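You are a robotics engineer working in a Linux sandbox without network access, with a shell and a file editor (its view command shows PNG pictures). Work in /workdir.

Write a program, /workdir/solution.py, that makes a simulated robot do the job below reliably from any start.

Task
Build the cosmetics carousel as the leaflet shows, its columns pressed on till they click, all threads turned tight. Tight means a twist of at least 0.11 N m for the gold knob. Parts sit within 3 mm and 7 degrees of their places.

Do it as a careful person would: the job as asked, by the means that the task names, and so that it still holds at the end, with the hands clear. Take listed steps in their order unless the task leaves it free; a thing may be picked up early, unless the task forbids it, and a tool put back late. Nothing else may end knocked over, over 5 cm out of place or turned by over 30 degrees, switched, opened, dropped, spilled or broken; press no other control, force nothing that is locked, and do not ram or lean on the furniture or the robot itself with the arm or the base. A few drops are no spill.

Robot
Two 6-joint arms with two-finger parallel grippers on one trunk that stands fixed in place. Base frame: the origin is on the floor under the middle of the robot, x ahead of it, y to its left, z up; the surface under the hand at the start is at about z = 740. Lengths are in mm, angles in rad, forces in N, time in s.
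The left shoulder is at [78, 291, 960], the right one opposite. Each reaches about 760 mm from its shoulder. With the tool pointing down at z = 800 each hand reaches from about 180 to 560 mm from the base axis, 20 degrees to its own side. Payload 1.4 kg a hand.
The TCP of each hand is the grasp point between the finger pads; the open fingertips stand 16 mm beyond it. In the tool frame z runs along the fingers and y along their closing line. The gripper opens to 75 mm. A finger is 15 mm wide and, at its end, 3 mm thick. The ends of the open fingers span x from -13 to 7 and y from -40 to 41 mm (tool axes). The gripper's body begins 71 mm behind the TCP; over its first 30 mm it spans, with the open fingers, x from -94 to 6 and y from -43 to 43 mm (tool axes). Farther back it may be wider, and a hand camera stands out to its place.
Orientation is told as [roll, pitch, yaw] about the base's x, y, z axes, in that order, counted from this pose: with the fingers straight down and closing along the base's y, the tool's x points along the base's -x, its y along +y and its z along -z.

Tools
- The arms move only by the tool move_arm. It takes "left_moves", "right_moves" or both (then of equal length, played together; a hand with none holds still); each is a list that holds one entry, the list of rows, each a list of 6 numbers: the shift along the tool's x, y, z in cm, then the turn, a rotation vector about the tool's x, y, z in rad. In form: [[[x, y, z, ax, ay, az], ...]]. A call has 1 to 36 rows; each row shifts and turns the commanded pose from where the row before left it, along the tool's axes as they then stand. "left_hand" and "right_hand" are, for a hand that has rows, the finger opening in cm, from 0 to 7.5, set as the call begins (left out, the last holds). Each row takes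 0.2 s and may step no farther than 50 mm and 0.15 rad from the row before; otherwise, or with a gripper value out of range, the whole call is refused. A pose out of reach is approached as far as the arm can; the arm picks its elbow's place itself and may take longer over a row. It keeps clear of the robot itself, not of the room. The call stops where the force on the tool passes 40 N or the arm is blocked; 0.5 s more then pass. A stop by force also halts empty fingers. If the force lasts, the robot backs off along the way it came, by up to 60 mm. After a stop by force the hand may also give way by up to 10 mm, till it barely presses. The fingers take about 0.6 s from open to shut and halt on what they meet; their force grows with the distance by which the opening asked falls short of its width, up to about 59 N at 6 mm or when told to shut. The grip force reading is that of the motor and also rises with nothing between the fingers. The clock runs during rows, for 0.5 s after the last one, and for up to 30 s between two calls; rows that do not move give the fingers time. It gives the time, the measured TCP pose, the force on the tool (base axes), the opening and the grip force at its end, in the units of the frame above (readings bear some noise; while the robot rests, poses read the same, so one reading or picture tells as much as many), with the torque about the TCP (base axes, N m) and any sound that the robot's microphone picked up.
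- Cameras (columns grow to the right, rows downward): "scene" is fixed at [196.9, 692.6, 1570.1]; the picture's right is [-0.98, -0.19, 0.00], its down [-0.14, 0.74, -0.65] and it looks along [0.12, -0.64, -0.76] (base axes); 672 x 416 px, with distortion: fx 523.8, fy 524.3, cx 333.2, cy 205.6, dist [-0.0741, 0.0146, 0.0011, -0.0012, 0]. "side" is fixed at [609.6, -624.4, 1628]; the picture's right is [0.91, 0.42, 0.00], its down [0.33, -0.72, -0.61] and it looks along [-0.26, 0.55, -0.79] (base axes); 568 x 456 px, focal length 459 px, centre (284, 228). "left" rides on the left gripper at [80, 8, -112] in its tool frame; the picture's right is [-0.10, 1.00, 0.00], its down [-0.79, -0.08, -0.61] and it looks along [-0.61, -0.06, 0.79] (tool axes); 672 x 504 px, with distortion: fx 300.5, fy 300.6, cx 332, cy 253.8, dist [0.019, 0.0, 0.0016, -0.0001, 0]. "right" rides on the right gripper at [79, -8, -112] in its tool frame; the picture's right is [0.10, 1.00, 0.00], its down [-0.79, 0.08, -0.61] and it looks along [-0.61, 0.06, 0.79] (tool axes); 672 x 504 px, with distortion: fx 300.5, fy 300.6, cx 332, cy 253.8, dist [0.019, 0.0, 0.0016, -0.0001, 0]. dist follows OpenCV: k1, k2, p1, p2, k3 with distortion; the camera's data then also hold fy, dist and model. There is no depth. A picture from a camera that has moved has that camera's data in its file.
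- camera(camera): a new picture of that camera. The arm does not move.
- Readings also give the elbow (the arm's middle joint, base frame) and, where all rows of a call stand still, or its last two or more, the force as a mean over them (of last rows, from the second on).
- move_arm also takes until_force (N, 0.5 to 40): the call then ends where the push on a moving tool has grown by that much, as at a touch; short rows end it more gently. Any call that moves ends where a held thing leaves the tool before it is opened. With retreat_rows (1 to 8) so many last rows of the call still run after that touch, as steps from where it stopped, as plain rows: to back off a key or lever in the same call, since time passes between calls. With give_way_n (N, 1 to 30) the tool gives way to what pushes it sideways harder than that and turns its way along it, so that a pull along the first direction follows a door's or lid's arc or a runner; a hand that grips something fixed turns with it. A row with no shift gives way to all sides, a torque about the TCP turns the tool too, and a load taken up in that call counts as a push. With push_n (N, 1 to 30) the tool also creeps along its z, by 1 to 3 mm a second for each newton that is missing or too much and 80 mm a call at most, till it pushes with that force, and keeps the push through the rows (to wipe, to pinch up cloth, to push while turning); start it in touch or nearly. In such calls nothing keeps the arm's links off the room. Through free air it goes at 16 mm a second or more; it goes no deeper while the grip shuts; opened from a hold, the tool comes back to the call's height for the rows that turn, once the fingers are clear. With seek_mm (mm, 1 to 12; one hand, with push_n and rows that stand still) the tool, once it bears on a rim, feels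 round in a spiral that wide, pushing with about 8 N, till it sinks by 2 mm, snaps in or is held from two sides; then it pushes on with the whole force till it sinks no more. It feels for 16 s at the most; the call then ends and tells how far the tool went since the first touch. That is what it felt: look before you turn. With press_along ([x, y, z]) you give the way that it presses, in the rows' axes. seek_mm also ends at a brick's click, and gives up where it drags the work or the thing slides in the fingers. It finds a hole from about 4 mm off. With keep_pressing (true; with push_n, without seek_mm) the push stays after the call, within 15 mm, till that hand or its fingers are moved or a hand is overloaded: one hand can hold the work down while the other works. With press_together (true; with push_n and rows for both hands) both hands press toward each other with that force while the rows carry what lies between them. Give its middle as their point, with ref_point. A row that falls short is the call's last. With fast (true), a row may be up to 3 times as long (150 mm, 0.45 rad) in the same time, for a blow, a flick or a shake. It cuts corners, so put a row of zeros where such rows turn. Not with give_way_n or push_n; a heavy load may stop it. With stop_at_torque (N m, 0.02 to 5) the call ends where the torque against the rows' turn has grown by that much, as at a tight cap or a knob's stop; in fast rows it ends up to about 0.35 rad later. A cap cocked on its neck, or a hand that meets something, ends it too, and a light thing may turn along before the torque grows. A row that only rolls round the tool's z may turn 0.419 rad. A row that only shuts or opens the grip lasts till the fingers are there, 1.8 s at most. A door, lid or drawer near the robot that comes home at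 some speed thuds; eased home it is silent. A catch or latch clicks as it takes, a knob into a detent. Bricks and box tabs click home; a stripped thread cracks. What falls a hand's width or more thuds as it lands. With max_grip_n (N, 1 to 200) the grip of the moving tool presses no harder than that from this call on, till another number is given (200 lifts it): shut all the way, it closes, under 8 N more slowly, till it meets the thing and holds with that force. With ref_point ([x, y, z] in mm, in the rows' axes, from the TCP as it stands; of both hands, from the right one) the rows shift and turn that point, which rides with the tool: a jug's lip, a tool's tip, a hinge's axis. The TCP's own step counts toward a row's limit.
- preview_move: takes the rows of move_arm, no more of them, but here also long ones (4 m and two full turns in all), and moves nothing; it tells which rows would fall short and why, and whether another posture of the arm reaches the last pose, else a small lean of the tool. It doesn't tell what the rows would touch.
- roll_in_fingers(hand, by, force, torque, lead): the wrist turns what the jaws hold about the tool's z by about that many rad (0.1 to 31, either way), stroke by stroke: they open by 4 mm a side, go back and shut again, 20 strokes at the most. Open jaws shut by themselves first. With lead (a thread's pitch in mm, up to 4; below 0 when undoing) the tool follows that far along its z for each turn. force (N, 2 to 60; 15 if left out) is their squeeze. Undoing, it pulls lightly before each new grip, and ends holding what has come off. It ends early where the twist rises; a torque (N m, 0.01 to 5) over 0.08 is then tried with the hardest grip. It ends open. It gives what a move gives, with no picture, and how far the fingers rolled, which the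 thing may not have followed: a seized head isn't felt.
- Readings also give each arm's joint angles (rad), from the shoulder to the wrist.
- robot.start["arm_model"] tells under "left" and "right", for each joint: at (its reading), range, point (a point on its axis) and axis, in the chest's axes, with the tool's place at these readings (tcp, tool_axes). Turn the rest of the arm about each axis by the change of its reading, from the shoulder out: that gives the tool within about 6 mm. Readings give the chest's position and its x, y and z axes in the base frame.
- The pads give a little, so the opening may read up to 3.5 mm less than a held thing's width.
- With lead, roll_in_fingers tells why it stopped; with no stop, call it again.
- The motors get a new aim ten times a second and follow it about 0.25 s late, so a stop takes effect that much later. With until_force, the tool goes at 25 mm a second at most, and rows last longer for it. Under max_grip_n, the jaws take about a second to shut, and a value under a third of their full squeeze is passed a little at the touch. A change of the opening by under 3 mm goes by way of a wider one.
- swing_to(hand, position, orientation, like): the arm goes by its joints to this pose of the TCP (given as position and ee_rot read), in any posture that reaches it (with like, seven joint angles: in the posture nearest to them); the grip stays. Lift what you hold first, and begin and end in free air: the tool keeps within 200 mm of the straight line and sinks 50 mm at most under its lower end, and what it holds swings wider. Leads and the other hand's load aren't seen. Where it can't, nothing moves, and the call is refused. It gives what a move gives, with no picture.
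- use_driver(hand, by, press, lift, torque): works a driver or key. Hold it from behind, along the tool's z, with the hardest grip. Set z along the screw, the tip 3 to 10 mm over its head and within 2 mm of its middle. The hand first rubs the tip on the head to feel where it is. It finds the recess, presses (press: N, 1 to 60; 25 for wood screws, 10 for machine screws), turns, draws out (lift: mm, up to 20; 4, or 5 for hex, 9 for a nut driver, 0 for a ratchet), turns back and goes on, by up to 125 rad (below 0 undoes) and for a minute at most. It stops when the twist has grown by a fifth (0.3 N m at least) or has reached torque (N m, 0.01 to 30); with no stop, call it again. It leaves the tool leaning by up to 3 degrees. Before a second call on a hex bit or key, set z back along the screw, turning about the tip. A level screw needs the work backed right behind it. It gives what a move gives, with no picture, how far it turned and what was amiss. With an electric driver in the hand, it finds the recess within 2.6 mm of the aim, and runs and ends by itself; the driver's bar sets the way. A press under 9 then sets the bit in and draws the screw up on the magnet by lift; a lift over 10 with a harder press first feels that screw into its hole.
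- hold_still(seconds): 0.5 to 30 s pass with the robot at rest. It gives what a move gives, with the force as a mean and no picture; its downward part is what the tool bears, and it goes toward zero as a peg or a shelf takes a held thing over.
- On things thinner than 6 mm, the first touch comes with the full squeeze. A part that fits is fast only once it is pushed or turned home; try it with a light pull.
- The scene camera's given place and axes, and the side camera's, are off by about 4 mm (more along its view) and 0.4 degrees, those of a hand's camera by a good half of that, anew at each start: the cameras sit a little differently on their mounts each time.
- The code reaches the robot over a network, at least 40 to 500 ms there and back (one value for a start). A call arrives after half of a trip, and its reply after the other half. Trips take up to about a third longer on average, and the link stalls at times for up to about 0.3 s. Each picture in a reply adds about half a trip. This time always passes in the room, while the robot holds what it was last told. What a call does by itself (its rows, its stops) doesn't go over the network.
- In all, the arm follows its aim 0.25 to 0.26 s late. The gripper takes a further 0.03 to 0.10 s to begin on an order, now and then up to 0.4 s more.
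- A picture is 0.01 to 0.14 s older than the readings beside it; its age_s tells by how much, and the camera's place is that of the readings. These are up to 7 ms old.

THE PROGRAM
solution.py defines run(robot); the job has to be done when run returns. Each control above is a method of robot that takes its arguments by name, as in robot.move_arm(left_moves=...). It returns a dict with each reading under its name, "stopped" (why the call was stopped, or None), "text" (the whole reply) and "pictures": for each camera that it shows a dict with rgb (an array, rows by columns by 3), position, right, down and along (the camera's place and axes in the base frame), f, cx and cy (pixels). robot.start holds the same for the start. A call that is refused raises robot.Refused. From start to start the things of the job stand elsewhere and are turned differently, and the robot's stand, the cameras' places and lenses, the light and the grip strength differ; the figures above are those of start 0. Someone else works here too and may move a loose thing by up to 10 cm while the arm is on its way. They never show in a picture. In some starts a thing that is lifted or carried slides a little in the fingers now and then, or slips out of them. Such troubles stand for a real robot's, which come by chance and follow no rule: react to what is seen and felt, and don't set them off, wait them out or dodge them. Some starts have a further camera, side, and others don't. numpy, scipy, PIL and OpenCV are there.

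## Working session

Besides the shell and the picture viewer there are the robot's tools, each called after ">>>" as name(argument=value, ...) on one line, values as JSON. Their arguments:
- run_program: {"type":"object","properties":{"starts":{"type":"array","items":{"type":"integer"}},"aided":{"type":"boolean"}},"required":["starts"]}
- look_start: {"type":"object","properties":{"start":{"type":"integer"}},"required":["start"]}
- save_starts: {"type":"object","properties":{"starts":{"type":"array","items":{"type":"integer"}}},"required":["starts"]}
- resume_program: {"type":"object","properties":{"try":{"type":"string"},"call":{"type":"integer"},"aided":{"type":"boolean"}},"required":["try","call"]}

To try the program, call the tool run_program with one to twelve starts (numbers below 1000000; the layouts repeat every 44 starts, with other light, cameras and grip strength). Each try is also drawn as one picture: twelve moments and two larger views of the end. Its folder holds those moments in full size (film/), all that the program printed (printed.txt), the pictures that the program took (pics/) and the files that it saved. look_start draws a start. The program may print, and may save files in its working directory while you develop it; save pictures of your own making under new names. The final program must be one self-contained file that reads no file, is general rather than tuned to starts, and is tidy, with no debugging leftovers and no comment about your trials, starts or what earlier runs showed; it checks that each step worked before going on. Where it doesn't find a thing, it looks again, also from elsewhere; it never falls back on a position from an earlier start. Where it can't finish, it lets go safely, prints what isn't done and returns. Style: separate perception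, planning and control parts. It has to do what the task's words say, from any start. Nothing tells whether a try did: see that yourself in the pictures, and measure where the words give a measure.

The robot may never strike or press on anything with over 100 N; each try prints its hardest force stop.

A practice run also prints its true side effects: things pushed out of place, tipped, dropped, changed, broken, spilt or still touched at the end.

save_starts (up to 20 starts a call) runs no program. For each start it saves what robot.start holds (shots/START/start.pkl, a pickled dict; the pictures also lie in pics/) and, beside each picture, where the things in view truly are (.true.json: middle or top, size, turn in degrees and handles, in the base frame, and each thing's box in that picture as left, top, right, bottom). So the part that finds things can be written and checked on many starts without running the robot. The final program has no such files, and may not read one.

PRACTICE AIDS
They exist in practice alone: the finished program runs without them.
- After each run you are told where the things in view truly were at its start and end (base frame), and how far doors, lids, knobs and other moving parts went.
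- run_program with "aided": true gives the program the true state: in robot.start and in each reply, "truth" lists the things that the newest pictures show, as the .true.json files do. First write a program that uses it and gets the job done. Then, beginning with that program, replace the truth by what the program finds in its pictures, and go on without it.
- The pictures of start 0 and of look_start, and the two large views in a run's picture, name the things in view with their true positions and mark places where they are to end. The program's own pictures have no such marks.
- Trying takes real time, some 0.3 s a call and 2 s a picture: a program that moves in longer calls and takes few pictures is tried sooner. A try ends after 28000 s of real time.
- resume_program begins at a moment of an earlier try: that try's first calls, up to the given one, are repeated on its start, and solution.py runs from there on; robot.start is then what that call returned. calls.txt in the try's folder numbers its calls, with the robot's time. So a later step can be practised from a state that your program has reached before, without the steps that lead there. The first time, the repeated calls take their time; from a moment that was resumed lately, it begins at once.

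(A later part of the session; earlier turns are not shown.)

```bash
cd /workdir; ls; ls dev dev/src; wc -l dev/src/*.py; ls runs | tail -15
```

```text
dev
pics
runs
shots
solution.py
start0
trace.txt
dev:
ba.pkl
ba.py
base.py
c_parts_G.txt
cal1.pkl
cal1.py
cal2.pkl
cal2.py
cal3.py
cal4.py
cal5.py
cal6.py
cam.py
crops.py
dv.py
e1.py
e10.py
e2.py
e3.py
e4.py
e5.py
e6.py
e7.py
e8.py
ed.py
fa.py
fitkin.py
ft.py
hooks.py
ins.py
jump.py
k22.py
k40.py
kin.py
kn.py
kp.py
ks.py
lay.py
lg.py
m.png
mock.py
mockall.sh
mont.py
off.py
pl.py
pl2.py
pp.py
rig.py
rp.py
rs.py
run018.py
s38.py
sc.py
sh.py
slab.pkl
slab.py
sp.py
src
src021
st.py
sur
sv.py
t1.py
t10.py
t11.py
t2.py
t3.py
t4.py
t5.py
t6.py
t7.py
t8.py
t9.py
tg.py
top.py
tr.py
vis0.py
why.py
wrap.py
zoom.py

dev/src:
a_geometry.py
b_arm.py
c_parts.py
d_perception.py
e_planning.py
f_control.py
g_job.py
   140 dev/src/a_geometry.py
   125 dev/src/b_arm.py
   266 dev/src/c_parts.py
   705 dev/src/d_perception.py
   415 dev/src/e_planning.py
   641 dev/src/f_control.py
   244 dev/src/g_job.py
  2536 total
018_start13241
019_start0
020_start0
021_start17622
021_start17625
021_start17629
021_start17630
021_start17631
021_start17635
021_start17636
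021_start17638
021_start17639
021_start17640
021_start17641
021_start17642
```

```bash
cd /workdir; cat dev/src/a_geometry.py dev/src/b_arm.py dev/src/c_parts.py
```

```text
"""Builds the cosmetics carousel with two soft arms and their hand cameras.

The file has these parts: geometry, the arms' model, the parts' model, perception, planning,
control, and the job itself. Lengths are in mm, angles in rad, forces in N. A pose is a 4 x 4
matrix; a twist is a shift and a rotation vector that move a pose about its own origin.
"""
import itertools
from collections import Counter
from contextlib import contextmanager, suppress
from dataclasses import dataclass, replace

import cv2
import numpy as np
from scipy.sparse.csgraph import dijkstra
from scipy.spatial.distance import cdist
from scipy.spatial.transform import Rotation

# ======================================================================================
# Geometry
# ======================================================================================

X, Y, Z = 0, 1, 2
UP = np.array([0.0, 0.0, 1.0])
QUARTER = np.pi / 2


def norm(v):
    return np.sqrt(np.sum(np.square(v), axis=-1))


def unit(v):
    return v / (norm(v)[..., None] + 1e-12)


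def wrapped(angle, period=2 * np.pi):
    return (angle + period / 2) % period - period / 2


def grid(*axes):
    """Every combination of the given values, as one flat array for each axis."""
    return [a.ravel() for a in np.meshgrid(*axes, indexing="ij")]


def batches(count, size):
    """Slices that take a long array a few entries at a time, to spare memory."""
    return [slice(first, first + size) for first in range(0, count, size)]


def turn(axis, angle):
    angle = np.asarray(angle, float)
    pose = np.tile(np.eye(4), angle.shape + (1, 1))
    i, j = (axis + 1) % 3, (axis + 2) % 3
    pose[..., i, i] = pose[..., j, j] = np.cos(angle)
    pose[..., j, i] = np.sin(angle)
    pose[..., i, j] = -pose[..., j, i]
    return pose


def shift(by):
    by = np.asarray(by, float)
    pose = np.tile(np.eye(4), by.shape[:-1] + (1, 1))
    pose[..., :3, 3] = by
    return pose


def rise(height):
    return shift(np.multiply.outer(height, UP))


def inverse(pose):
    return np.linalg.inv(pose)


def origin(pose):
    return pose[..., :3, 3]


def placed(pose, points):
    """Points of a body (n x 3) at its pose, or at each of several poses."""
    return np.asarray(points) @ np.swapaxes(pose[..., :3, :3], -1, -2) + pose[..., None, :3, 3]


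def twisted(pose, twist):
    twist = np.array(twist, float)
    moved = shift(origin(pose) + twist[..., :3])
    moved[..., :3, :3] = Rotation.from_rotvec(twist[..., 3:]).as_matrix() @ pose[..., :3, :3]
    return moved


def twist_between(start, end):
    rotation = end[..., :3, :3] @ np.swapaxes(start[..., :3, :3], -1, -2)
    return np.concatenate([origin(end) - origin(start),
                           Rotation.from_matrix(rotation).as_rotvec()], axis=-1)


def lever(centre, point):
    """Maps a body's twist about centre to the same motion told about point."""
    matrix = np.eye(6)
    matrix[:3, 3:] = np.cross(np.eye(3), point - centre).T
    return matrix


def axes_of(pose):
    """Maps a twist in the pose's own axes to the axes that the pose is given in."""
    return np.kron(np.eye(2), pose[:3, :3])


def yaw_of(pose):
    return np.arctan2(pose[..., 1, 0], pose[..., 0, 0])


def lean_of(pose):
    return np.arccos(np.clip(pose[..., 2, 2], -1, 1))


def spun(pose, centre, angle):
    """The pose turned about the upright line through centre."""
    return shift(centre) @ turn(Z, angle) @ shift(-centre) @ pose


def turned_like(pose, other, period):
    """The pose turned about its own z by whole periods, or freely if period is 0, to be like other."""
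    relative = inverse(pose) @ other
    angle = np.arctan2(relative[1, 0] - relative[0, 1], relative[0, 0] + relative[1, 1])
    return pose @ turn(Z, np.round(angle / period) * period if period else angle)


def behind(centres, radii, eyes, points):
    """For each eye, which of the points any of the balls hides."""
    rays, offsets = eyes[:, None] - points, centres - points[:, None]
    along = np.einsum("epi,pbi->epb", unit(rays), offsets)
    between = (along > 0) & (along < norm(rays)[..., None])
    return np.any(between & (norm(offsets) ** 2 - along ** 2 < radii ** 2), axis=-1)


def pointing(heading, tilt):
    """A tool's turn: fingers down, then tilted toward the heading, with a level closing line."""
    return turn(Z, heading) @ turn(Y, np.pi - np.asarray(tilt))


# ======================================================================================
# The arms' model
# ======================================================================================

SIDES = {"left": 1, "right": -1}
OTHER = {"left": "right", "right": "left"}
JOINT_LOW = np.array([-2.0, -1.2, 0.34, -1.535, -1.535, -2.059])
JOINT_HIGH = np.array([2.0, 2.05, 2.9, 1.535, 1.535, 2.059])
ELBOW_OFFSET = 60.0
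PAD = np.array([-0.5, 0, 9.5])  # the point between the fingertips that takes hold, in the tool's axes
MID_PAD = np.array([-2, 0, 5])  # the same for a thing that may roll between the fingers
STIFFNESS = np.array([80.0, 80.0, 80.0, 10.0, 10.0, 10.0])  # N m per rad

# The ways in which a real arm differs from its readings, and how large these tend to be.
BASE, ZERO, LINK, TOOL, SAG, PLAY, MOUNT, DRIFT = (
    slice(a, b) for a, b in itertools.pairwise([0, 6, 12, 15, 18, 24, 30, 36, 42]))
ERROR_MEAN = np.r_[0, 0, 0, 0, -0.014, 0, np.zeros(12), np.array([0, 0.8, 0.7, 6, 5.5, 0]) / 1e3,
                   np.array([1.2, 0.8, 0.8, 1.3, 1.2, 0.8]) / 1e3, np.zeros(12)]
ERROR_SPREAD = np.r_[11, 4, 4, 0.004, 0.007, 0, np.array([10, 10, 14, 40, 25, 50]) / 1e3,
                     1.2, 1.2, 1.2, 2, 2, 3, np.array([0, 0.4, 0.4, 2, 3, 0]) / 1e3,
                     np.full(6, 0.8e-3), 2, 2, 3, np.full(3, 0.005),
                     np.array([1, 0.8, 0.8, 1.5, 1.5, 1.5]) / 1e3]

# Balls that enclose the robot: (x, z, radius) along a finger, and (x, y, z, radius) on each link.
FINGER_BALLS = np.array([(4.5, 13.8, 3), (-5.5, 13.8, 3), (4, 7, 3), (-11, 7, 3), (3.5, -2, 3.5), (-7, -2, 3.5),
                         (-17, -2, 3.5), (2, -16, 4.5), (-13, -16, 4.5), (-27, -16, 4.5), (-2, -38, 8),
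                         (-21, -38, 8), (-39, -38, 8), (-54, -42, 8), (-5, -60, 12), (-30, -60, 12),
                         (-54, -60, 12), (-74, -62, 12)])
LINK_BALLS = {
    1: [(0, 0, z, 45) for z in (160, 212, 264)],
    2: [(-ELBOW_OFFSET, 0, z, 40) for z in range(0, 246, 49)],
    3: [(0, 0, 74, 40), (-62, 0, 74, 40)],
    6: [(x, y, -86, 17) for x in (-9, -32, -56, -79) for y in (-28, 0, 28)]
       + [(-87, y, -78, 9) for y in (-36, -14, 14, 36)] + [(-1, y, -78, 9) for y in (-36, 36)]
       + [(-44, 0, -122, 36), (50, 0, -120, 12), (85, 8, -119, 21), (85, -8, -119, 21)],
}
PALM = np.transpose(grid([-94, -44, 6], [-33, 33], [-45]))  # the robot keeps these points off its own body


def gravity_load(q):
    """The torque that the arm's own weight puts on each joint, in N m."""
    fore = q[..., 1] + q[..., 2]
    pitch = fore + q[..., 3]
    load = np.zeros(np.shape(q))
    load[..., 4] = 0.65 * np.cos(pitch) * np.sin(q[..., 4])
    load[..., 3] = (1.06 + 0.65 * np.cos(q[..., 4])) * np.sin(pitch)
    load[..., 2] = load[..., 3] + 5.04 * np.sin(fore) - 1.23 * np.cos(fore)
    load[..., 1] = load[..., 2] + 8.54 * np.sin(q[..., 1])
    return load


def joint_room(q):
    """How far the joints stay from their limits; negative beyond them or out of reach."""
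    return np.nan_to_num(np.minimum(q - JOINT_LOW, JOINT_HIGH - q).min(axis=-1), nan=-1.0)


class Linkage:
    """Where an arm's links are for given joint readings. Without errors: as the robot reads it."""

    def __init__(self, side, mount=np.eye(4), errors=np.zeros(len(ERROR_MEAN))):
        self.side, self.mount, self.errors = side, mount, errors
        self.base = twisted(shift([60, 300 * SIDES[side], 960]), errors[BASE])
        self.upper, self.fore, self.wrist = np.array([264, 245, 74.3]) + errors[LINK]
        self.hand = np.array([44, 0, 166]) + errors[TOOL]

    def corrected(self, change):
        return Linkage(self.side, self.mount, self.errors + change)

    def bend(self, q):
        return self.errors[ZERO] + self.errors[DRIFT] + self.errors[SAG] * gravity_load(q)

    def frames(self, q, slack=0.0):
        """The poses of the six links and the tool. slack tells which way each gear last drove."""
        q = np.moveaxis(q + self.bend(q) - self.errors[PLAY] * slack, -1, 0)
        steps = [self.base @ turn(Z, q[0]), shift([20, 0, 0]) @ turn(Y, q[1]),
                 rise(self.upper) @ turn(Y, q[2]),
                 shift([-ELBOW_OFFSET, 0, self.fore]) @ turn(Y, q[3]),
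                 rise(self.wrist) @ turn(X, q[4]), turn(Z, q[5]), shift(self.hand)]
        return list(itertools.accumulate(steps, np.matmul))

    def tool(self, q, slack=0.0):
        return self.frames(q, slack)[-1]

    def camera(self, q, slack=0.0):
        return self.tool(q, slack) @ twisted(self.mount, self.errors[MOUNT])

    def jacobian(self, q, point):
        """The twist of the tool about a point for a turn of each joint."""
        columns = []
        for frame, axis in zip(self.frames(q), (Z, Y, Y, Y, X, Z)):
            columns.append(np.r_[np.cross(frame[:3, axis], point - origin(frame)), frame[:3, axis]])
        return np.transpose(columns)

    def solve(self, pose):
        """The joint readings at which the tool has this pose; NaN where it is out of reach."""
        wrist = inverse(self.base) @ pose @ shift(-self.hand)
        x, y, z = np.moveaxis(origin(wrist), -1, 0)
        azimuth = np.arctan2(y, x)
        m = turn(Z, -azimuth) @ wrist
        pitch = np.arctan2(m[..., 0, 2], m[..., 2, 2]) % (2 * np.pi)
        out, up = np.hypot(x, y) - 20 - self.wrist * np.sin(pitch), z - self.wrist * np.cos(pitch)
        fore = np.hypot(ELBOW_OFFSET, self.fore)
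        cosine = (out ** 2 + up ** 2 - self.upper ** 2 - fore ** 2) / (2 * self.upper * fore)
        fold = np.arccos(np.where(np.abs(cosine) <= 1, cosine, np.nan))
        shoulder = np.arctan2(out, up) - np.arctan2(fore * np.sin(fold), self.upper + fore * cosine)
        elbow = fold + np.arctan2(ELBOW_OFFSET, self.fore)
        q = np.stack([azimuth, shoulder, elbow, pitch - shoulder - elbow,
                      -np.arcsin(np.clip(m[..., 1, 2], -1, 1)),
                      np.arctan2(m[..., 1, 0], m[..., 1, 1])], axis=-1)
        return q - self.bend(q - self.bend(q))


def robot_balls(linkage, q, gap, load=None):
    """The centres and radii of balls round an arm and what it holds."""
    x, z, radius = FINGER_BALLS.T
    hand = [np.c_[x, side * (gap / 2 + radius), z, radius] for side in (1, -1)]
    if load:
        points = placed(load.pose, np.r_[load.shape.corners, load.shape.inside][::2])
        hand.append(np.c_[points, np.full(len(points), 0.15 * load.shape.size)])
    balls = [(link, np.array(b, float)) for link, b in [*LINK_BALLS.items(), (6, np.vstack(hand))]]
    frames = linkage.frames(q)
    return (np.concatenate([placed(frames[link], b[:, :3]) for link, b in balls], axis=-2),
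            np.concatenate([b[:, 3] for _, b in balls]))


# ======================================================================================
# The parts' model
# ======================================================================================

TABLE_TOP = 740.0
MAT_TOP = TABLE_TOP + 8


class Shape:
    """A rigid body as samples of its edges, for seeing it, and as solids, for keeping clear of it.

    An edge sample holds its point, its direction, the normals of the two faces that meet there,
    its weight, and whether the first face is always the brighter side.
    """

    def __init__(self, colour=None):
        self.colour = colour
        self.edges = np.zeros((0, 14))
        self.boxes, self.tubes = [], []

    def line(self, start, end, face, other_face, count, weight=1.0, bright=False, copies=1):
        """Adds a straight edge, and copies of it spread evenly round the z axis."""
        start, end = np.array(start, float), np.array(end, float)
        points = start + np.outer((np.arange(count) + 1) / (count + 1), end - start)
        vectors = unit(np.array([end - start, face, other_face], float))
        for pose in turn(Z, np.arange(copies) * 2 * np.pi / copies):
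            rest = np.r_[placed(pose, vectors).ravel(), weight / count, bright]
            self.edges = np.r_[self.edges, np.c_[placed(pose, points), np.tile(rest, (count, 1))]]
        return self

    def turned(self, profile, sides, weight=1.0, bright=False):
        """Adds the edges of a square or round body. Its profile of (radius, height) points runs
        with the material on the left."""
        points = np.insert(np.array(profile, float), 1, 0, axis=1)
        faces = unit(np.cross([0, 1, 0], np.diff(points, axis=0)))
        to_corner = np.outer(points[:, 0] * np.tan(np.pi / sides), [0, 1, 0])
        count, share = (5, 1.0) if sides == 4 else (1, 6 / sides)
        for i in range(1, len(faces)):
            if np.cross(faces[i], faces[i - 1])[1] > 0:
                upper, lower = sorted(faces[i - 1:i + 1], key=lambda face: -face[2])
                self.line(points[i] - to_corner[i], points[i] + to_corner[i], upper, lower, count,
                          weight * share * (1 if upper[2] > 0.1 else 0.5),
                          bright and upper[2] > 0.9, sides)
        corners = points + to_corner
        for i, face in enumerate(faces):
            height = points[i + 1, 2] - points[i, 2]
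            if height > 7:
                beside = placed(turn(Z, 2 * np.pi / sides), [face])[0]
                self.line(corners[i], corners[i + 1], face, beside, int(2 + height / 7),
                          weight * min(1.5, height / 20), copies=sides)
        return self

    def box(self, half_x, half_y, low, high, at=(0, 0)):
        self.boxes.append(np.array([[*at, (low + high) / 2], [half_x, half_y, (high - low) / 2]]))
        return self

    def tube(self, inner, outer, low, high):
        self.tubes.append((inner, outer, low, high))
        return self

    def join(self, other, pose):
        """Adds another shape that stands about square to this one; if it is round, on the same axis."""
        vectors = other.edges[:, 3:12].reshape(-1, 3) @ pose[:3, :3].T
        edges = np.c_[placed(pose, other.edges[:, :3]), vectors.reshape(-1, 9), other.edges[:, 12:]]
        self.edges = np.r_[self.edges, edges]
        self.boxes += [np.array([placed(pose, [centre])[0], np.abs(pose[:3, :3]).round() @ half])
                       for centre, half in other.boxes]
        self.tubes += [(inner, outer, low + pose[2, 3], high + pose[2, 3])
                       for inner, outer, low, high in other.tubes]
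        return self

    def hulls(self, inset=0.0):
        """The corner points of each solid."""
        signs = np.transpose(grid([-1, 1], [-1, 1], [-1, 1]))
        hulls = [centre + signs * np.maximum(half - inset, 0) for centre, half in self.boxes]
        for _, outer, low, high in self.tubes:
            angle, z = grid(np.arange(12) * np.pi / 6, [low + inset, high - inset])
            hulls.append(np.c_[(outer - inset) * np.cos(angle), (outer - inset) * np.sin(angle), z])
        return hulls

    def done(self):
        self.corners = np.vstack(self.hulls())
        self.centre = (self.corners.min(axis=0) + self.corners.max(axis=0)) / 2
        self.size = norm(self.corners - self.centre).max()
        self.inside = np.vstack([hull.mean(axis=0) + scale * (hull - hull.mean(axis=0))
                                 for hull in self.hulls(1.5) for scale in (1, 0.6)])
        return self

    def distance(self, points):
        """How far points lie from the body; negative inside it."""
        beyond = [np.abs(points - centre) - half for centre, half in self.boxes]
        radius, z = norm(points[..., :2]), points[..., 2]
        for inner, outer, low, high in self.tubes:
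            beyond.append(np.stack([np.maximum(radius - outer, (inner or -outer) - radius),
                                    np.maximum(z - high, low - z)], axis=-1))
        return np.min([norm(np.maximum(b, 0)) + np.minimum(b.max(axis=-1), 0) for b in beyond], axis=0)

    def hides(self, eye, points, skin=0.4):
        """Which of the points the body hides from the eye."""
        ray = eye - points
        ray[np.abs(ray) < 1e-9] = 1e-9
        hidden = np.zeros(len(points), bool)
        for centre, half in self.boxes:
            a, b = (centre - half + skin - points) / ray, (centre + half - skin - points) / ray
            hidden |= (np.maximum(np.minimum(a, b).max(axis=1), 0)
                       < np.minimum(np.maximum(a, b).min(axis=1), 1))
        nearest = -np.sum(points[:, :2] * ray[:, :2], axis=1) / np.sum(ray[:, :2] ** 2, axis=1)
        for inner, outer, low, high in self.tubes:
            a, b = (low + skin - points[:, 2]) / ray[:, 2], (high - skin - points[:, 2]) / ray[:, 2]
            enter, leave = np.maximum(np.minimum(a, b), 0), np.minimum(np.maximum(a, b), 1)
            first, last, least = (norm(points[:, :2] + t[:, None] * ray[:, :2])
                                  for t in (enter, leave, np.clip(nearest, enter, leave)))
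            hidden |= (enter < leave) & (least < outer - skin) & (np.maximum(first, last) > inner + skin)
        return hidden


def foot_shape():
    shape = Shape("grey").turned([(0, 0), (71.85, 0), (71.85, 10.1), (70.15, 11.8), (0, 11.8)], 64)
    shape.turned([(7.9, 16), (7.9, 34.2), (6.1, 36), (0, 36)], 20, weight=0.5)
    return shape.tube(0, 70.2, 0, 11.8).tube(0, 30, 11.8, 16).tube(0, 6.9, 16, 35).done()


def ring_shape():
    shape = Shape("black").turned([(9.3, 0), (29, 0), (29, 7.5), (28.5, 8), (9.3, 8)], 48)
    shape.turned([(29, 8), (9.4, 8), (9.4, 0)], 20, weight=0.4)
    return shape.tube(9.8, 28.5, 0, 8).done()


def add_peg(shape, low):
    shape.turned([(7, low), (7, low + 12), (5, low + 14), (0, low + 14)], 4,
                 weight=0.3 if shape.colour == "white" else 0.7)
    return shape.box(6.6, 6.6, low, low + 12.6)


def tray_shape(radius, grooves):
    inner = radius - 2.85
    shape = Shape("white").turned([(radius, 0.7), (radius, 14.9), (inner, 14.9), (inner, 3)], 64, bright=True)
    shape.turned([(0, 0.7), (radius - 0.2, 0.7), (radius - 0.2, 2)], 64, weight=0.4)
    shape.tube(0, radius - 0.2, 0, 3).tube(inner, radius - 0.2, 0, 14.9)
    shape.turned([(12, 14 if grooves else 3), (12, 18.9), (0, 18.9)], 4, bright=True).box(12, 12, 3, 19)
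    if grooves:
        shape.box(inner - 1, 5.4, 3, 14.7).box(5.4, inner - 1, 3, 14.7)
        for side in (1, -1):
            for y, facing, weight in ((5.5 * side, side, 0.7), (2.6 * side, -side, 0.2)):
                shape.line([14, y, 14.7], [radius - 5, y, 14.7], UP, [0, facing, 0], 6, weight,
                           bright=True, copies=4)
    return add_peg(shape, 19).done()


def plate_shape():
    shape = Shape("pink").turned([(52.1, 0.6), (52.1, 4.45), (0, 4.45)], 56).tube(0, 52, 0, 4.4)
    shape.turned([(0, 0.6), (51.9, 0.6), (51.9, 2)], 56, weight=0.5)
    shape.turned([(12, 4.45), (12, 19), (0, 19)], 4, weight=0.5).box(12, 12, 4, 19)
    shape.turned([(2.9, 19), (2.9, 30.3), (2.2, 31), (0, 31)], 16, weight=0.4).tube(0, 2.6, 19, 30.6)
    hole = Shape().turned([(9, 4.45), (7.7, 4.45), (7.7, 0)], 10, weight=0.3)
    for pose in turn(Z, (np.arange(8) + 0.5) * np.pi / 4):
        shape.join(hole, pose @ shift([36, 0, 0]))
    return shape.done()


def column_shape(height):
    shape = Shape("bamboo").turned([(0, 0), (10.9, 0), (10.9, height), (0, height)], 4)
    shape.turned([(7.5, 5), (7.5, 0), (10.9, 0)], 4, weight=0.6)
    return add_peg(shape.box(11, 11, 0, height), height).done()


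def knob_shape():
    head = [(10.3 + 3.1 * np.cos(a), 14.4 + 3.7 * np.sin(a)) for a in np.linspace(-QUARTER, 0, 4)]
    head += [(10.3 + 3.1 * np.cos(a), 22.8 + 2.1 * np.sin(a)) for a in np.linspace(0, QUARTER, 4)]
    shape = Shape("gold").turned([(7.5, 10.7), *head, (0, 24.9)], 40)
    shape.turned([(3.5, 0), (7.5, 0), (7.5, 10.7)], 24, weight=0.8)
    shape.line([3.4, -1, 0], [3.4, 1, 0], -UP, [-1, 0, 0], 1, 0.3, bright=True, copies=16)
    return shape.tube(0, 7.5, 0, 10.7).tube(0, 12.2, 12.2, 24).done()


def divider_shape(half_length, height):
    flat, side_height = half_length - 10, height - 10
    shape = Shape("pink").box(half_length, 2, 0, height - 7).box(half_length - 7, 2, side_height, height)
    shape.line([-flat, 2, height], [flat, 2, height], UP, [0, 1, 0], 14, 1.5, copies=2)
    shape.line([-half_length, 2, 0], [half_length, 2, 0], -UP, [0, 1, 0], 12, copies=2)
    shape.line([half_length, -2, 0], [half_length, 2, 0], -UP, [1, 0, 0], 2, 0.7, copies=2)
    for y in (2, -2):
        shape.line([half_length, y, 0], [half_length, y, side_height], [1, 0, 0], [0, y, 0], 6, copies=2)
        for pose in shift([flat, y, side_height]) @ turn(Y, [0.3, 0.8, 1.3]):
            shape.line(*placed(pose, [[-1, 0, 10], [1, 0, 10]]), pose[:3, 2], [0, y, 0], 1, 0.2, copies=2)
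    return shape.done()


def rack_shape(half_width):
    shape = Shape("pink bamboo").box(half_width, 64, 0, 14.2)
    for z, face, weight in ((14.2, UP, 1.5), (0, -UP, 0.5)):
        shape.line([half_width, -64, z], [half_width, 64, z], face, [1, 0, 0], 12, weight, copies=2)
        shape.line([-half_width, 64, z], [half_width, 64, z], face, [0, 1, 0], 8, weight, copies=2)
    return shape.done()


def fingers_shape(gap):
    """The outline of the two fingers as the hand's camera sees it, in the tool's axes."""
    shape = Shape("black").box(0.1, 0.1, 0, 0.1)
    ends = np.array([[(6.21, 1.77, 9.97), (6.26, 5.79, -12.94)], [(6.49, 7.15, -17.93), (6.59, 21.94, -53.6)],
                     [(5.62, 0.5, 12.14), (5.62, 1.5, 12.14)], [(-9.05, -0.98, 8.66), (-44.8, 0.81, -33.8)],
                     [(0.93, -0.84, 12.3), (-7.03, -0.72, 11.71)]]) + [0, gap / 2, 0]
    for side in (1, -1):
        lower, upper, tip, back, sole = ends * [1, side, 1]
        shape.line(*lower, [1, 0, 0], [0, side, 0.6], 10, 2).line(*upper, [1, 0, 0], [0, side, 0.6], 12, 2)
        shape.line(*tip, [1, 0, 0], UP, 1)
        if gap > 30:
            shape.line(*back, [0, -side, 0], [-0.8, 0, 0.6], 12, 2).line(*sole, [0, -side, 0], UP, 3)
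    return shape.done()


def resting(yaws, tips=(0,), rolls=(0,)):
    """Turns in which a part may be found."""
    yaw, tip, roll = grid(np.radians(yaws), np.radians(tips), np.radians(rolls))
    return turn(Z, yaw) @ turn(Y, tip) @ turn(Z, roll)


def lowest(shape, pose):
    return placed(pose, shape.corners)[..., 2].min(axis=-1)


def grounded(shape, turns):
    """Poses with these turns in which the shape's middle is over the origin and its lowest point at z = 0."""
    poses = turns @ shift(-shape.centre)
    return rise(-lowest(shape, poses)) @ poses


@dataclass(eq=False)
class Kind:
    """What is known of a kind of part beforehand."""
    name: str
    shape: Shape
    rests: np.ndarray  # turns in which it may be found
    blob: tuple  # from above: a height at which it fills a disc, that disc's radius, a radius beyond it
    hold: tuple  # at what height the fingers take it, how wide it is there, and its weight
    period: float = QUARTER  # the turn about its z that leaves it the same; 0 if it is round


AROUND = range(0, 360, 15)
COLUMN_RESTS = np.r_[resting(range(0, 90, 22), (0, 180)), resting(AROUND, (60, 80, 90, 100, 120))]
DIVIDER_RESTS = np.r_[resting(range(0, 180, 15)), resting(AROUND, (45, 70, 90), (90,))]
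TRAY_RESTS = resting(range(0, 90, 18))
KNOB_RESTS = np.r_[resting([0], (0, 180)), resting(AROUND[::2], (65, 90, 120, 150))]
RACK_RESTS = resting(range(0, 180, 10))

FOOT = Kind("foot", foot_shape(), resting([0]), (12, 66, 80), (28, 16, 2), 0)
RING = Kind("glide ring", ring_shape(), resting([0]), (6, 26, 36), (10.5, 58, 0.2), 0)
LARGE_TRAY = Kind("large tray", tray_shape(90, True), TRAY_RESTS, (10, 85, 98), (31, 14, 1.1))
MEDIUM_TRAY = Kind("medium tray", tray_shape(70, True), TRAY_RESTS, (10, 65, 78), (31, 14, 0.7))
SMALL_TRAY = Kind("small tray", tray_shape(52, False), TRAY_RESTS, (10, 48, 60), (31, 14, 0.4))
PLATE = Kind("brush plate", plate_shape(), resting(range(0, 90, 15)), (4, 49, 58), (16.5, 24, 0.4))
LONG_COLUMN = Kind("long column", column_shape(65), COLUMN_RESTS, (9, 9, 45), (55, 22, 0.2))
SHORT_COLUMN = Kind("short column", column_shape(35), COLUMN_RESTS, (9, 9, 35), (30, 22, 0.1))
KNOB = Kind("gold knob", knob_shape(), KNOB_RESTS, (12, 8, 28), (19, 27, 0.2), 0)
TALL_DIVIDER = Kind("tall divider", divider_shape(36.5, 57.7), DIVIDER_RESTS, (4, 24, 55), (45, 4, 0.2), np.pi)
LOW_DIVIDER = Kind("low divider", divider_shape(26.5, 33.7), DIVIDER_RESTS, (4, 14, 40), (25, 4, 0.1), np.pi)
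TALL_RACK = Kind("rack of the tall dividers", rack_shape(42.6), RACK_RESTS, (20, 50, 95), (), np.pi)
LOW_RACK = Kind("rack of the low dividers", rack_shape(32.6), RACK_RESTS, (16, 45, 85), (), np.pi)
DIVIDERS, COLUMNS = (TALL_DIVIDER, LOW_DIVIDER), (LONG_COLUMN, SHORT_COLUMN)
ASIDE = (RING, *DIVIDERS)  # parts that the next one is not fitted to

PLATFORM = Shape().box(165, 435, 775, 860, at=(-2, 0)).done()
for mount_y in (300, -300):
    PLATFORM.box(48, 48, 860, 1000, at=(60, mount_y))
```

```bash
cd /workdir; sed -n 1,360p dev/src/d_perception.py
```

```text
# ======================================================================================
# Perception
# ======================================================================================

# Colours as log(red / green) and log(blue / green) with their spreads, and the range of the
# brightness as a log ratio to the mat's.
COLOURS = {
    "green": (-0.19, -0.12, 0.08, 0.07, -1.5, 1.0),
    "pink": (0.44, 0.02, 0.2, 0.12, -1.2, 2.0),
    "bamboo": (0.2, -0.45, 0.14, 0.19, -1.0, 2.0),
    "gold": (0.14, -0.72, 0.22, 0.36, -1.5, 2.5),
    "white": (0.03, -0.065, 0.08, 0.05, 0.15, 2.5),
    "grey": (-0.01, 0.005, 0.07, 0.06, -0.35, 0.4),
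    "black": (-0.01, -0.02, 0.08, 0.07, -3.0, -0.1),
}
WARM = ("pink", "bamboo", "pink bamboo", "gold")
FAINT = ("grey", "black", "gold")  # colours whose outlines are hard to place
FINGER_HULLS = (
    [(6, -1, 12.5), (6, 2, 11), (-7, -1, 12), (-7, 2, 11), (6.4, -1, -16), (6.4, 6.5, -16), (-30, 0, -16)],
    [(6.4, -1, -16), (6.4, 6.5, -16), (-30, 0, -16), (6.6, 22, -54), (7, 0, -66), (7, 24, -66), (-70, 0, -66)])
HAND_ROW = 362  # the gripper's body fills the hand camera's picture from this row down
SLIDE = np.array([2, 0.5, 2, 0.015, 0.05, 0.015])  # how a thing tends to move between the fingers
LEVELS = MAT_TOP + np.array([0, 36, 18, 60, 120, 178])  # where a fallen part may lie: on the mat, racks or trays
CELL = 3.0
FLOOR = np.stack(np.meshgrid(np.arange(120, 840, CELL), np.arange(-690, 570, CELL), 0.0, indexing="ij"), -1)[:, :, 0]


def camera_pose(picture):
    pose = shift(picture["position"])
    axes = np.transpose([picture["right"], picture["down"], picture["along"]])
    pose[:3, :3] = Rotation.from_matrix(axes).as_matrix()
    return pose


def sample(image, pixels, interpolation=cv2.INTER_LINEAR):
    """The image's values at an array of pixels; zero outside it."""
    flat = pixels.reshape(-1, pixels.shape[-2], 2).astype(np.float32)
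    return cv2.remap(image, flat, None, interpolation).reshape(pixels.shape[:-1] + image.shape[2:])


class View:
    """A hand camera's picture, the posture in which it was taken, and the balls round the other arm."""

    def __init__(self, picture, arm, linkage, other_arm):
        self.side, self.q, self.slack = arm.side, arm.q, arm.slack
        self.focal = np.array([picture["f"], picture.get("fy", picture["f"])])
        self.centre = np.array([picture["cx"], picture["cy"]])
        self.distortion = picture.get("dist", np.zeros(5))
        self.rgb = cv2.GaussianBlur(picture["rgb"].astype(np.float32), (0, 0), 0.7)
        self.locate(linkage)
        mask = np.ones(self.rgb.shape[:2], np.float32)
        mask[HAND_ROW:] = 0
        tool = linkage.tool(self.q, self.slack)
        for side, hull in itertools.product((1, -1), FINGER_HULLS):
            self.cover(mask, placed(tool, (np.array(hull) + [0, arm.gap / 2, 0]) * [1, side, 1]))
        self.beside_fingers = cv2.erode(mask, np.ones((9, 9)), borderValue=0)
        self.balls = other_arm[0], other_arm[1] + 2
        self.beside_robot = self.blot(self.beside_fingers.copy(), *self.balls)
        self.balance_colours()

    def locate(self, linkage):
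        self.pose = linkage.camera(self.q, self.slack)
        self.eye = origin(self.pose)

    def balance_colours(self):
        """Takes the grey gripper as the measure of the colour cast, the mat as that of the light."""
        grey = self.rgb[HAND_ROW + 30:HAND_ROW + 110, 230:440].mean(axis=(0, 1))
        red, green, blue = cv2.split(cv2.log(cv2.GaussianBlur(self.rgb, (0, 0), 0.7) * (grey.mean() / grey) + 3))
        self.tints = np.dstack([red - green, blue - green, (red + green + blue) / 3])
        mat = (red - green < -0.12) & (blue - green < -0.05)
        self.tints[..., 2] -= np.median(self.tints[mat, 2]) if mat.sum() > 2000 else np.log(60)

    def colour(self, names, pixels):
        """How much each of the pixels looks like any of the named colours, from 0 to 1."""
        redness, blueness, brightness = np.moveaxis(sample(self.tints, pixels), -1, 0)
        misses = [((redness - red) / red_spread) ** 2 + ((blueness - blue) / blue_spread) ** 2
                  + ((brightness - np.clip(brightness, dark, light)) / 0.15) ** 2
                  for red, blue, red_spread, blue_spread, dark, light in map(COLOURS.get, names.split())]
        return 1 / (1 + (np.min(misses, axis=0) / 1.6) ** 3)

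    def project(self, points):
        local = (points - self.eye) @ self.pose[:3, :3]
        depth = np.maximum(local[..., 2], 1.0)
        x, y = np.clip(local[..., 0] / depth, -4, 4), np.clip(local[..., 1] / depth, -4, 4)
        k1, k2, p1, p2 = self.distortion[:4]
        r = x * x + y * y
        swell = 1 + k1 * r + k2 * r * r
        return np.stack([x * swell + 2 * p1 * x * y + p2 * (r + 2 * x * x),
                         y * swell + 2 * p2 * x * y + p1 * (r + 2 * y * y)], axis=-1) * self.focal + self.centre

    def cover(self, mask, points):
        cv2.fillConvexPoly(mask, cv2.convexHull(np.round(self.project(points)).astype(np.int32)), 0)

    def blot(self, mask, centres, radii):
        depths = (centres - self.eye) @ self.pose[:3, 2]
        for pixel, radius, depth in zip(self.project(centres), radii, depths):
            if depth > 2 * radius:
                cv2.circle(mask, np.round(pixel).astype(int), int(self.focal[0] * radius / depth), 0, -1)
        return mask

    def shows(self, points, bodies):
        """Which points lie in the picture with neither the robot nor any of the bodies before them."""
        shown = sample(self.beside_fingers, self.project(points)) > 0.99
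        shown &= ~behind(*self.balls, self.eye[None], points)[0]
        middle = points.mean(axis=0)
        ray, spread = self.eye - middle, norm(points - middle).max()
        for shape, pose in bodies:
            away = placed(pose, [shape.centre])[0] - middle
            aside = norm(away - np.clip(away @ ray / (ray @ ray), 0, 1) * ray)
            if shown.any() and aside < shape.size + spread:
                local = placed(inverse(pose), np.r_[[self.eye], points[shown]])
                shown[shown] = ~shape.hides(local[0], local[1:])
        return shown

    def tinted(self, shape, pose, bodies):
        """Whether the picture has a body's colour where it should show that body."""
        points = placed(pose, shape.inside)
        shown = self.shows(points, bodies)
        return self.colour(shape.colour, self.project(points)) @ shown >= 0.2 * shown.sum()

    def visible_edges(self, shape, pose, bodies):
        """The edge samples that this view shows, and their share of all that face it."""
        edges = shape.edges
        eye = placed(inverse(pose), [self.eye])[0]
        toward = unit(eye - edges[:, :3])
        first, second = np.sum(toward * edges[:, 6:9], axis=1), np.sum(toward * edges[:, 9:12], axis=1)
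        crease = (np.minimum(first, second) > 0) & (np.sum(edges[:, 6:9] * edges[:, 9:12], axis=1) < 0.5)
        end_on = np.abs(np.sum(toward * edges[:, 3:6], axis=1)) > 0.97
        sliver = (np.maximum(first, second) < 0.12) & (np.minimum(first, second) < -0.7)
        edges = edges[((first * second < 0) | crease) & ~end_on & ~sliver]
        edges = edges[~shape.hides(eye, edges[:, :3])]
        shown = edges[self.shows(placed(pose, edges[:, :3]), bodies)] if len(edges) else edges
        return shown, shown[:, 12].sum() / (edges[:, 12].sum() + 1e-9)

    def edge_profiles(self, edges, pose, offsets, colour):
        """How strong an edge the picture shows at each offset across each sample, and by how many
        pixels a twist of the body moves the sample across itself."""
        points, rotation = placed(pose, edges[:, :3]), pose[:3, :3]
        pixels = self.project(points)
        slopes = (self.project(points + 0.01 * np.eye(3)[:, None]) - pixels) / 0.01
        along = unit(np.einsum("ni,inp->np", edges[:, 3:6] @ rotation.T, slopes))
        across = along[:, ::-1] * [1, -1]
        gain = np.einsum("np,inp->ni", across, slopes)
        outward = np.where(np.sum(gain * (edges[:, 9:12] @ rotation.T), axis=1) < 0, -1, 1)[:, None]
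        across, gain = across * outward, gain * outward
        stations = np.r_[offsets[0] - 0.5, offsets, offsets[-1] + 0.5]
        line = pixels[:, None] + stations[:, None] * across[:, None]
        values = sum(sample(self.rgb, line + step * along[:, None], cv2.INTER_CUBIC) for step in (-1, 0, 1))
        values = np.maximum(values / 3, 0)
        red, green, blue = np.moveaxis(values[:, 2:] - values[:, :-2], -1, 0)
        light = (red + green + blue) / 3
        strength = np.sqrt(light ** 2 + 1.5 * (red - green) ** 2 + 0.7 * (blue - green) ** 2)
        strength *= np.where(edges[:, 13:] * light > 0, 0.2, 1)
        strength /= cv2.blur(values.mean(axis=2), (21, 1))[:, 1:-1] + 20
        if colour == "gold":
            yellow = np.log((values[..., 0] + values[..., 1]) / 2 + 12) - np.log(values[..., 2] + 12)
            strength = np.where(edges[:, 13:], strength, 0.5 * np.abs(yellow[:, 2:] - yellow[:, :-2]) + 0.1 * strength)
        return strength * sample(self.beside_fingers, line[:, 1:-1]), np.c_[gain, np.cross(points - origin(pose), gain)]


class Fit:
    """Fits a shape's edges to one or more views, from a guess of its pose and that guess's covariance.

    Afterwards, pose is the best pose, support the share of the visible edges that were found there,
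    and shown the share of the edges that are visible. The pictures alone say that rows times the
    twist from the guess equals values, with noise of size one.
    """

    def __init__(self, shape, guess, covariance, views, bodies):
        self.shape, self.guess, self.views, self.bodies = shape, guess, views, bodies
        self.covariance = covariance + np.diag(np.repeat([1e-4, 1e-8], 3))
        self.twist, self.pose, self.support, self.spread = np.zeros(6), guess, 0.0, 0.0
        if self.choose_edges():
            self.search()
            if self.choose_edges():
                for reach in (3.0, 2.0, 1.5):
                    self.refine(reach)

    def choose_edges(self):
        seen = [(view, *view.visible_edges(self.shape, self.pose, self.bodies)) for view in self.views]
        seen = [sight for sight in seen if len(sight[1]) >= 10]
        self.seen = [(view, edges) for view, edges, _ in seen]
        self.shown = max((share for _, _, share in seen), default=0.0)
        self.weights = np.concatenate([edges[:, 12] for _, edges in self.seen] or [[]])
        return bool(self.seen)

    def profiles(self, reach):
        offsets = np.arange(-reach, reach + 0.1, 0.5)
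        strengths, gains = zip(*(view.edge_profiles(edges, self.pose, offsets, self.shape.colour)
                                 for view, edges in self.seen))
        return offsets, np.vstack(strengths), np.vstack(gains)

    def search(self):
        """Tries random twists, ever nearer to the best so far, against blurred edge profiles."""
        root = np.linalg.cholesky(self.covariance)
        spread = self.spread = np.percentile(norm(self.profiles(0.5)[2] @ root), 85)
        if spread < 0.9:
            return
        offsets, strength, gain = self.profiles(min(45, np.ceil(3 * spread + 2)))
        strength = np.tanh(strength / 0.07).astype(np.float32)
        strength[:, [0, -1]] = 0
        random, best, scale = np.random.default_rng(0), np.zeros((1, 6)), 1.1
        while scale * spread > 0.5:
            blurred = cv2.GaussianBlur(strength, (0, 1), max(0.5, 0.5 * scale * spread))
            tries = np.r_[best, best[random.integers(len(best), size=500)] + scale * random.normal(size=(500, 6))]
            columns = np.clip(np.rint(2 * (tries @ (gain @ root).T - offsets[0])), 0, len(offsets) - 1).astype(int)
            score = blurred[np.arange(len(gain)), columns] @ self.weights / self.weights.sum()
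            best, scale = tries[np.argsort(0.002 * norm(tries) ** 2 - score)[:12]], 0.6 * scale
        self.twist = root @ best[0]
        self.pose = twisted(self.guess, self.twist)

    def refine(self, reach):
        """Moves the pose to the edges that lie within reach pixels, giving outliers little say."""
        offsets, strength, gain = self.profiles(reach + 0.5)
        inner = strength[:, 1:-1]
        peaks = inner * (inner >= strength[:, :-2]) * (inner > strength[:, 2:])
        best = np.argmax(peaks * np.exp(-0.85 * (offsets[1:-1] / reach) ** 2), axis=1)
        before, peak, after = (strength[np.arange(len(best)), best + i] for i in range(3))
        found = np.clip((peak - 0.012) / 0.03, 0, 1) * (peaks.max(axis=1) > 0)
        between = np.clip(0.25 * (before - after) / np.minimum(before - 2 * peak + after, -1e-9), -0.5, 0.5)
        target = offsets[best + 1] + between + gain @ self.twist
        noise = np.hypot(0.22, 0.1 * norm(gain[:, :3]))
        prior = np.linalg.inv(self.covariance)
        for _ in range(5):
            miss = target - gain @ self.twist
            say = np.sqrt(self.weights * found / (1 + (3 * miss / reach) ** 2)) / noise
            rows, values = gain * say[:, None], target * say
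            self.twist = np.linalg.solve(rows.T @ rows + prior, rows.T @ values)
        basis, self.rows = np.linalg.qr(rows)
        self.values = basis.T @ values
        self.pose = twisted(self.guess, self.twist)
        self.support = np.average(np.sqrt(found) / (1 + (miss / (2.6 * noise)) ** 4), weights=self.weights)


def colour_share(views, colour, points, masks):
    """How much each point has the colour in the views that show it; 0 if none does."""
    total, count = 0.0, 0.3
    for view, mask in zip(views, masks):
        pixels = view.project(points)
        shown = sample(mask, pixels)
        total, count = total + shown * view.colour(colour, pixels), count + shown
    return total / count


def find_mat(views):
    """The mat as a body, or None."""
    green = colour_share(views, "green", FLOOR + MAT_TOP * UP, [view.beside_robot for view in views])
    mask = cv2.morphologyEx((green > 0.45).astype(np.uint8), cv2.MORPH_OPEN, np.ones((4, 4)))
    if mask.sum() < 1000:
        return None
    patches = cv2.connectedComponents(cv2.dilate(mask, np.ones((9, 9))))[1] * mask
    points = FLOOR[patches == np.bincount(patches[patches > 0]).argmax()]
    yaw = wrapped(np.radians(cv2.minAreaRect(points[:, :2].astype(np.float32))[2]), QUARTER)
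    points = placed(turn(Z, -yaw), points)
    low, high = points.min(axis=0), points.max(axis=0)
    return Shape().box(*(high - low)[:2] / 2 + 1, 0, MAT_TOP).done(), turn(Z, yaw) @ shift((low + high) / 2)


def blobs(kind, views, masks, mat, level):
    """The places at a level over and round the mat that look most like a blob of the kind's size and colour."""
    height, inner, outer = kind.blob
    share = colour_share(views, kind.shape.colour, FLOOR + (level + height) * UP, masks)
    off_mat = mat[0].distance(placed(inverse(mat[1]), FLOOR + TABLE_TOP * UP))
    steps = np.arange(-int(outer / CELL) - 3, int(outer / CELL) + 4) * CELL
    radius = np.hypot(*np.meshgrid(steps, steps))
    disc, ring = radius <= inner, (radius >= outer) & (radius < outer + 3 * CELL)
    score = cv2.filter2D(share, -1, disc / disc.sum() - 0.7 * ring / ring.sum())
    score *= np.interp(off_mat, [10, 60, 150, 200], [1, 0.35, 0.3, 0])
    least = max(0.07, 0.45 * score.max())
    for _ in range(4):
        cell = np.unravel_index(score.argmax(), score.shape)
        if score[cell] < least:
            return
        yield FLOOR[cell] + level * UP
        score[norm(FLOOR - FLOOR[cell]) < max(25, 0.6 * inner)] = 0


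def hub_turned(kind, pose, views, bodies):
    """The pose of a round part, turned so that its square hub lies on the strongest edges."""
    hub = Shape(kind.shape.colour).join(kind.shape, np.eye(4))
    hub.edges = hub.edges[norm(hub.edges[:, :2]) < 18]

    def strength(turned):
        total, weight = 0.0, 1e-9
        for view in views:
            edges = view.visible_edges(hub, turned, bodies)[0]
            if len(edges):
                profiles = view.edge_profiles(edges, turned, np.array([-0.5, 0, 0.5]), hub.colour)[0]
                total += np.tanh(profiles.max(axis=1) / 0.07) @ edges[:, 12]
                weight += edges[:, 12].sum()
        return total / weight

    return max(pose @ turn(Z, np.radians(np.arange(-45, 45, 45 if kind is PLATE else 3))), key=strength)


def stem_turned(pose, views):
    """The knob's pose, turned about its head toward the dark hole in its stem if the views show one."""
    head = KNOB.hold[0] * UP
    poses = shift(placed(pose, [head])[0]) @ resting(range(0, 360, 4), range(90, 181, 4)) @ shift(-head)
    points = placed(poses, np.r_[[0.5 * UP], 5.4 * turn(Z, np.arange(8) * np.pi / 4)[:, :3, 0]])
    darkness, count = 0.0, 1.0
    for view in views:
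        facing = np.sum(unit(origin(poses) - view.eye) * poses[:, :3, 2], axis=1) > 0.5
        brightness = sample(view.tints[..., 2], view.project(points))
        darkness += facing * np.clip(brightness[:, 1:].min(axis=1) - brightness[:, 0], -0.3, 0.6)
        count += facing
    darkness /= count
    return poses[darkness.argmax()] if darkness.max() > 0.2 else pose


def apart(bodies, points):
    """How near the points come to any of the bodies."""
    return min(shape.distance(placed(inverse(pose), points)).min() for shape, pose in bodies)


def detect(kind, views, bodies, mat, levels=(MAT_TOP,)):
    """Searches the views for a part of this kind that is none of the known bodies; gives its Fit."""
    shape = kind.shape
    masks = [view.beside_robot.copy() for view in views]
    alike = WARM if shape.colour in WARM else (shape.colour,)
    for (view, mask), (other, pose) in itertools.product(zip(views, masks), bodies):
        for hull in other.hulls(-2) if other.colour in alike else ():
            view.cover(mask, placed(pose, hull))
    best, best_score = None, 0.0
    for spot in (spot for level in levels for spot in blobs(kind, views, masks, mat, level)):
        probe = spot + kind.blob[0] * UP + kind.blob[1] * turn(Z, np.arange(6))[:, :3, 0]
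        showing = [view for view in views if view.shows(probe, bodies).mean() > 0.6]
        showing = sorted(showing, key=lambda view: norm(view.eye - probe[0]))[:5]
        if not showing or spot[2] > MAT_TOP and apart(bodies, [spot]) > shape.size:
            continue
        shown_masks = [masks[views.index(view)] for view in showing]
        steps = np.linspace(-1, 1, 9) * min(24, 0.6 * shape.size)
        places = spot + np.transpose(grid(steps, steps, [TABLE_TOP - MAT_TOP, 0] if shape.size < 50 else [0]))
        guesses = shift(places) @ grounded(shape, kind.rests)[:, None]
        inside = shape.inside[np.random.default_rng(0).permutation(len(shape.inside))[:40]]
        share = colour_share(showing, shape.colour, placed(guesses, inside), shown_masks).mean(axis=-1)
        share -= 0.0005 * norm(places[:, :2] - spot[:2])
        likeliest = np.argsort(-share.max(axis=1))[:8 if shape.size > 50 else 14]
        for rest in {0, *likeliest}:
            if share[rest].max() < max(0.25, 0.75 * share.max()):
                continue
            guess = guesses[rest, share[rest].argmax()]
            tip = min(0.13, 4.5 / shape.size)
            spread = lever(placed(guess, [shape.centre])[0], origin(guess)) * [4, 4, 4, tip, tip, 0.13]
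            fit = Fit(shape, guess, spread @ spread.T, showing, bodies)
            fit = Fit(shape, fit.pose, spread @ spread.T / 4, showing, bodies)
            points = placed(fit.pose, shape.inside)
            coloured = colour_share(showing, shape.colour, points, shown_masks).mean()
            gap, bottom = apart(bodies, points), lowest(shape, fit.pose)
            borne = len(views) == 1 or bottom > TABLE_TOP - 8 and (bottom < MAT_TOP + 20 or gap < 10)
            score = fit.support + 0.5 * coloured
            if gap > -3 and borne and fit.support > 0.5 and fit.shown > 0.6 and coloured > 0.3 and score > best_score:
                best, best_score = fit, score
        if best and best.support > 0.65:
            break
    return best


@dataclass(eq=False)
class Thing:
```

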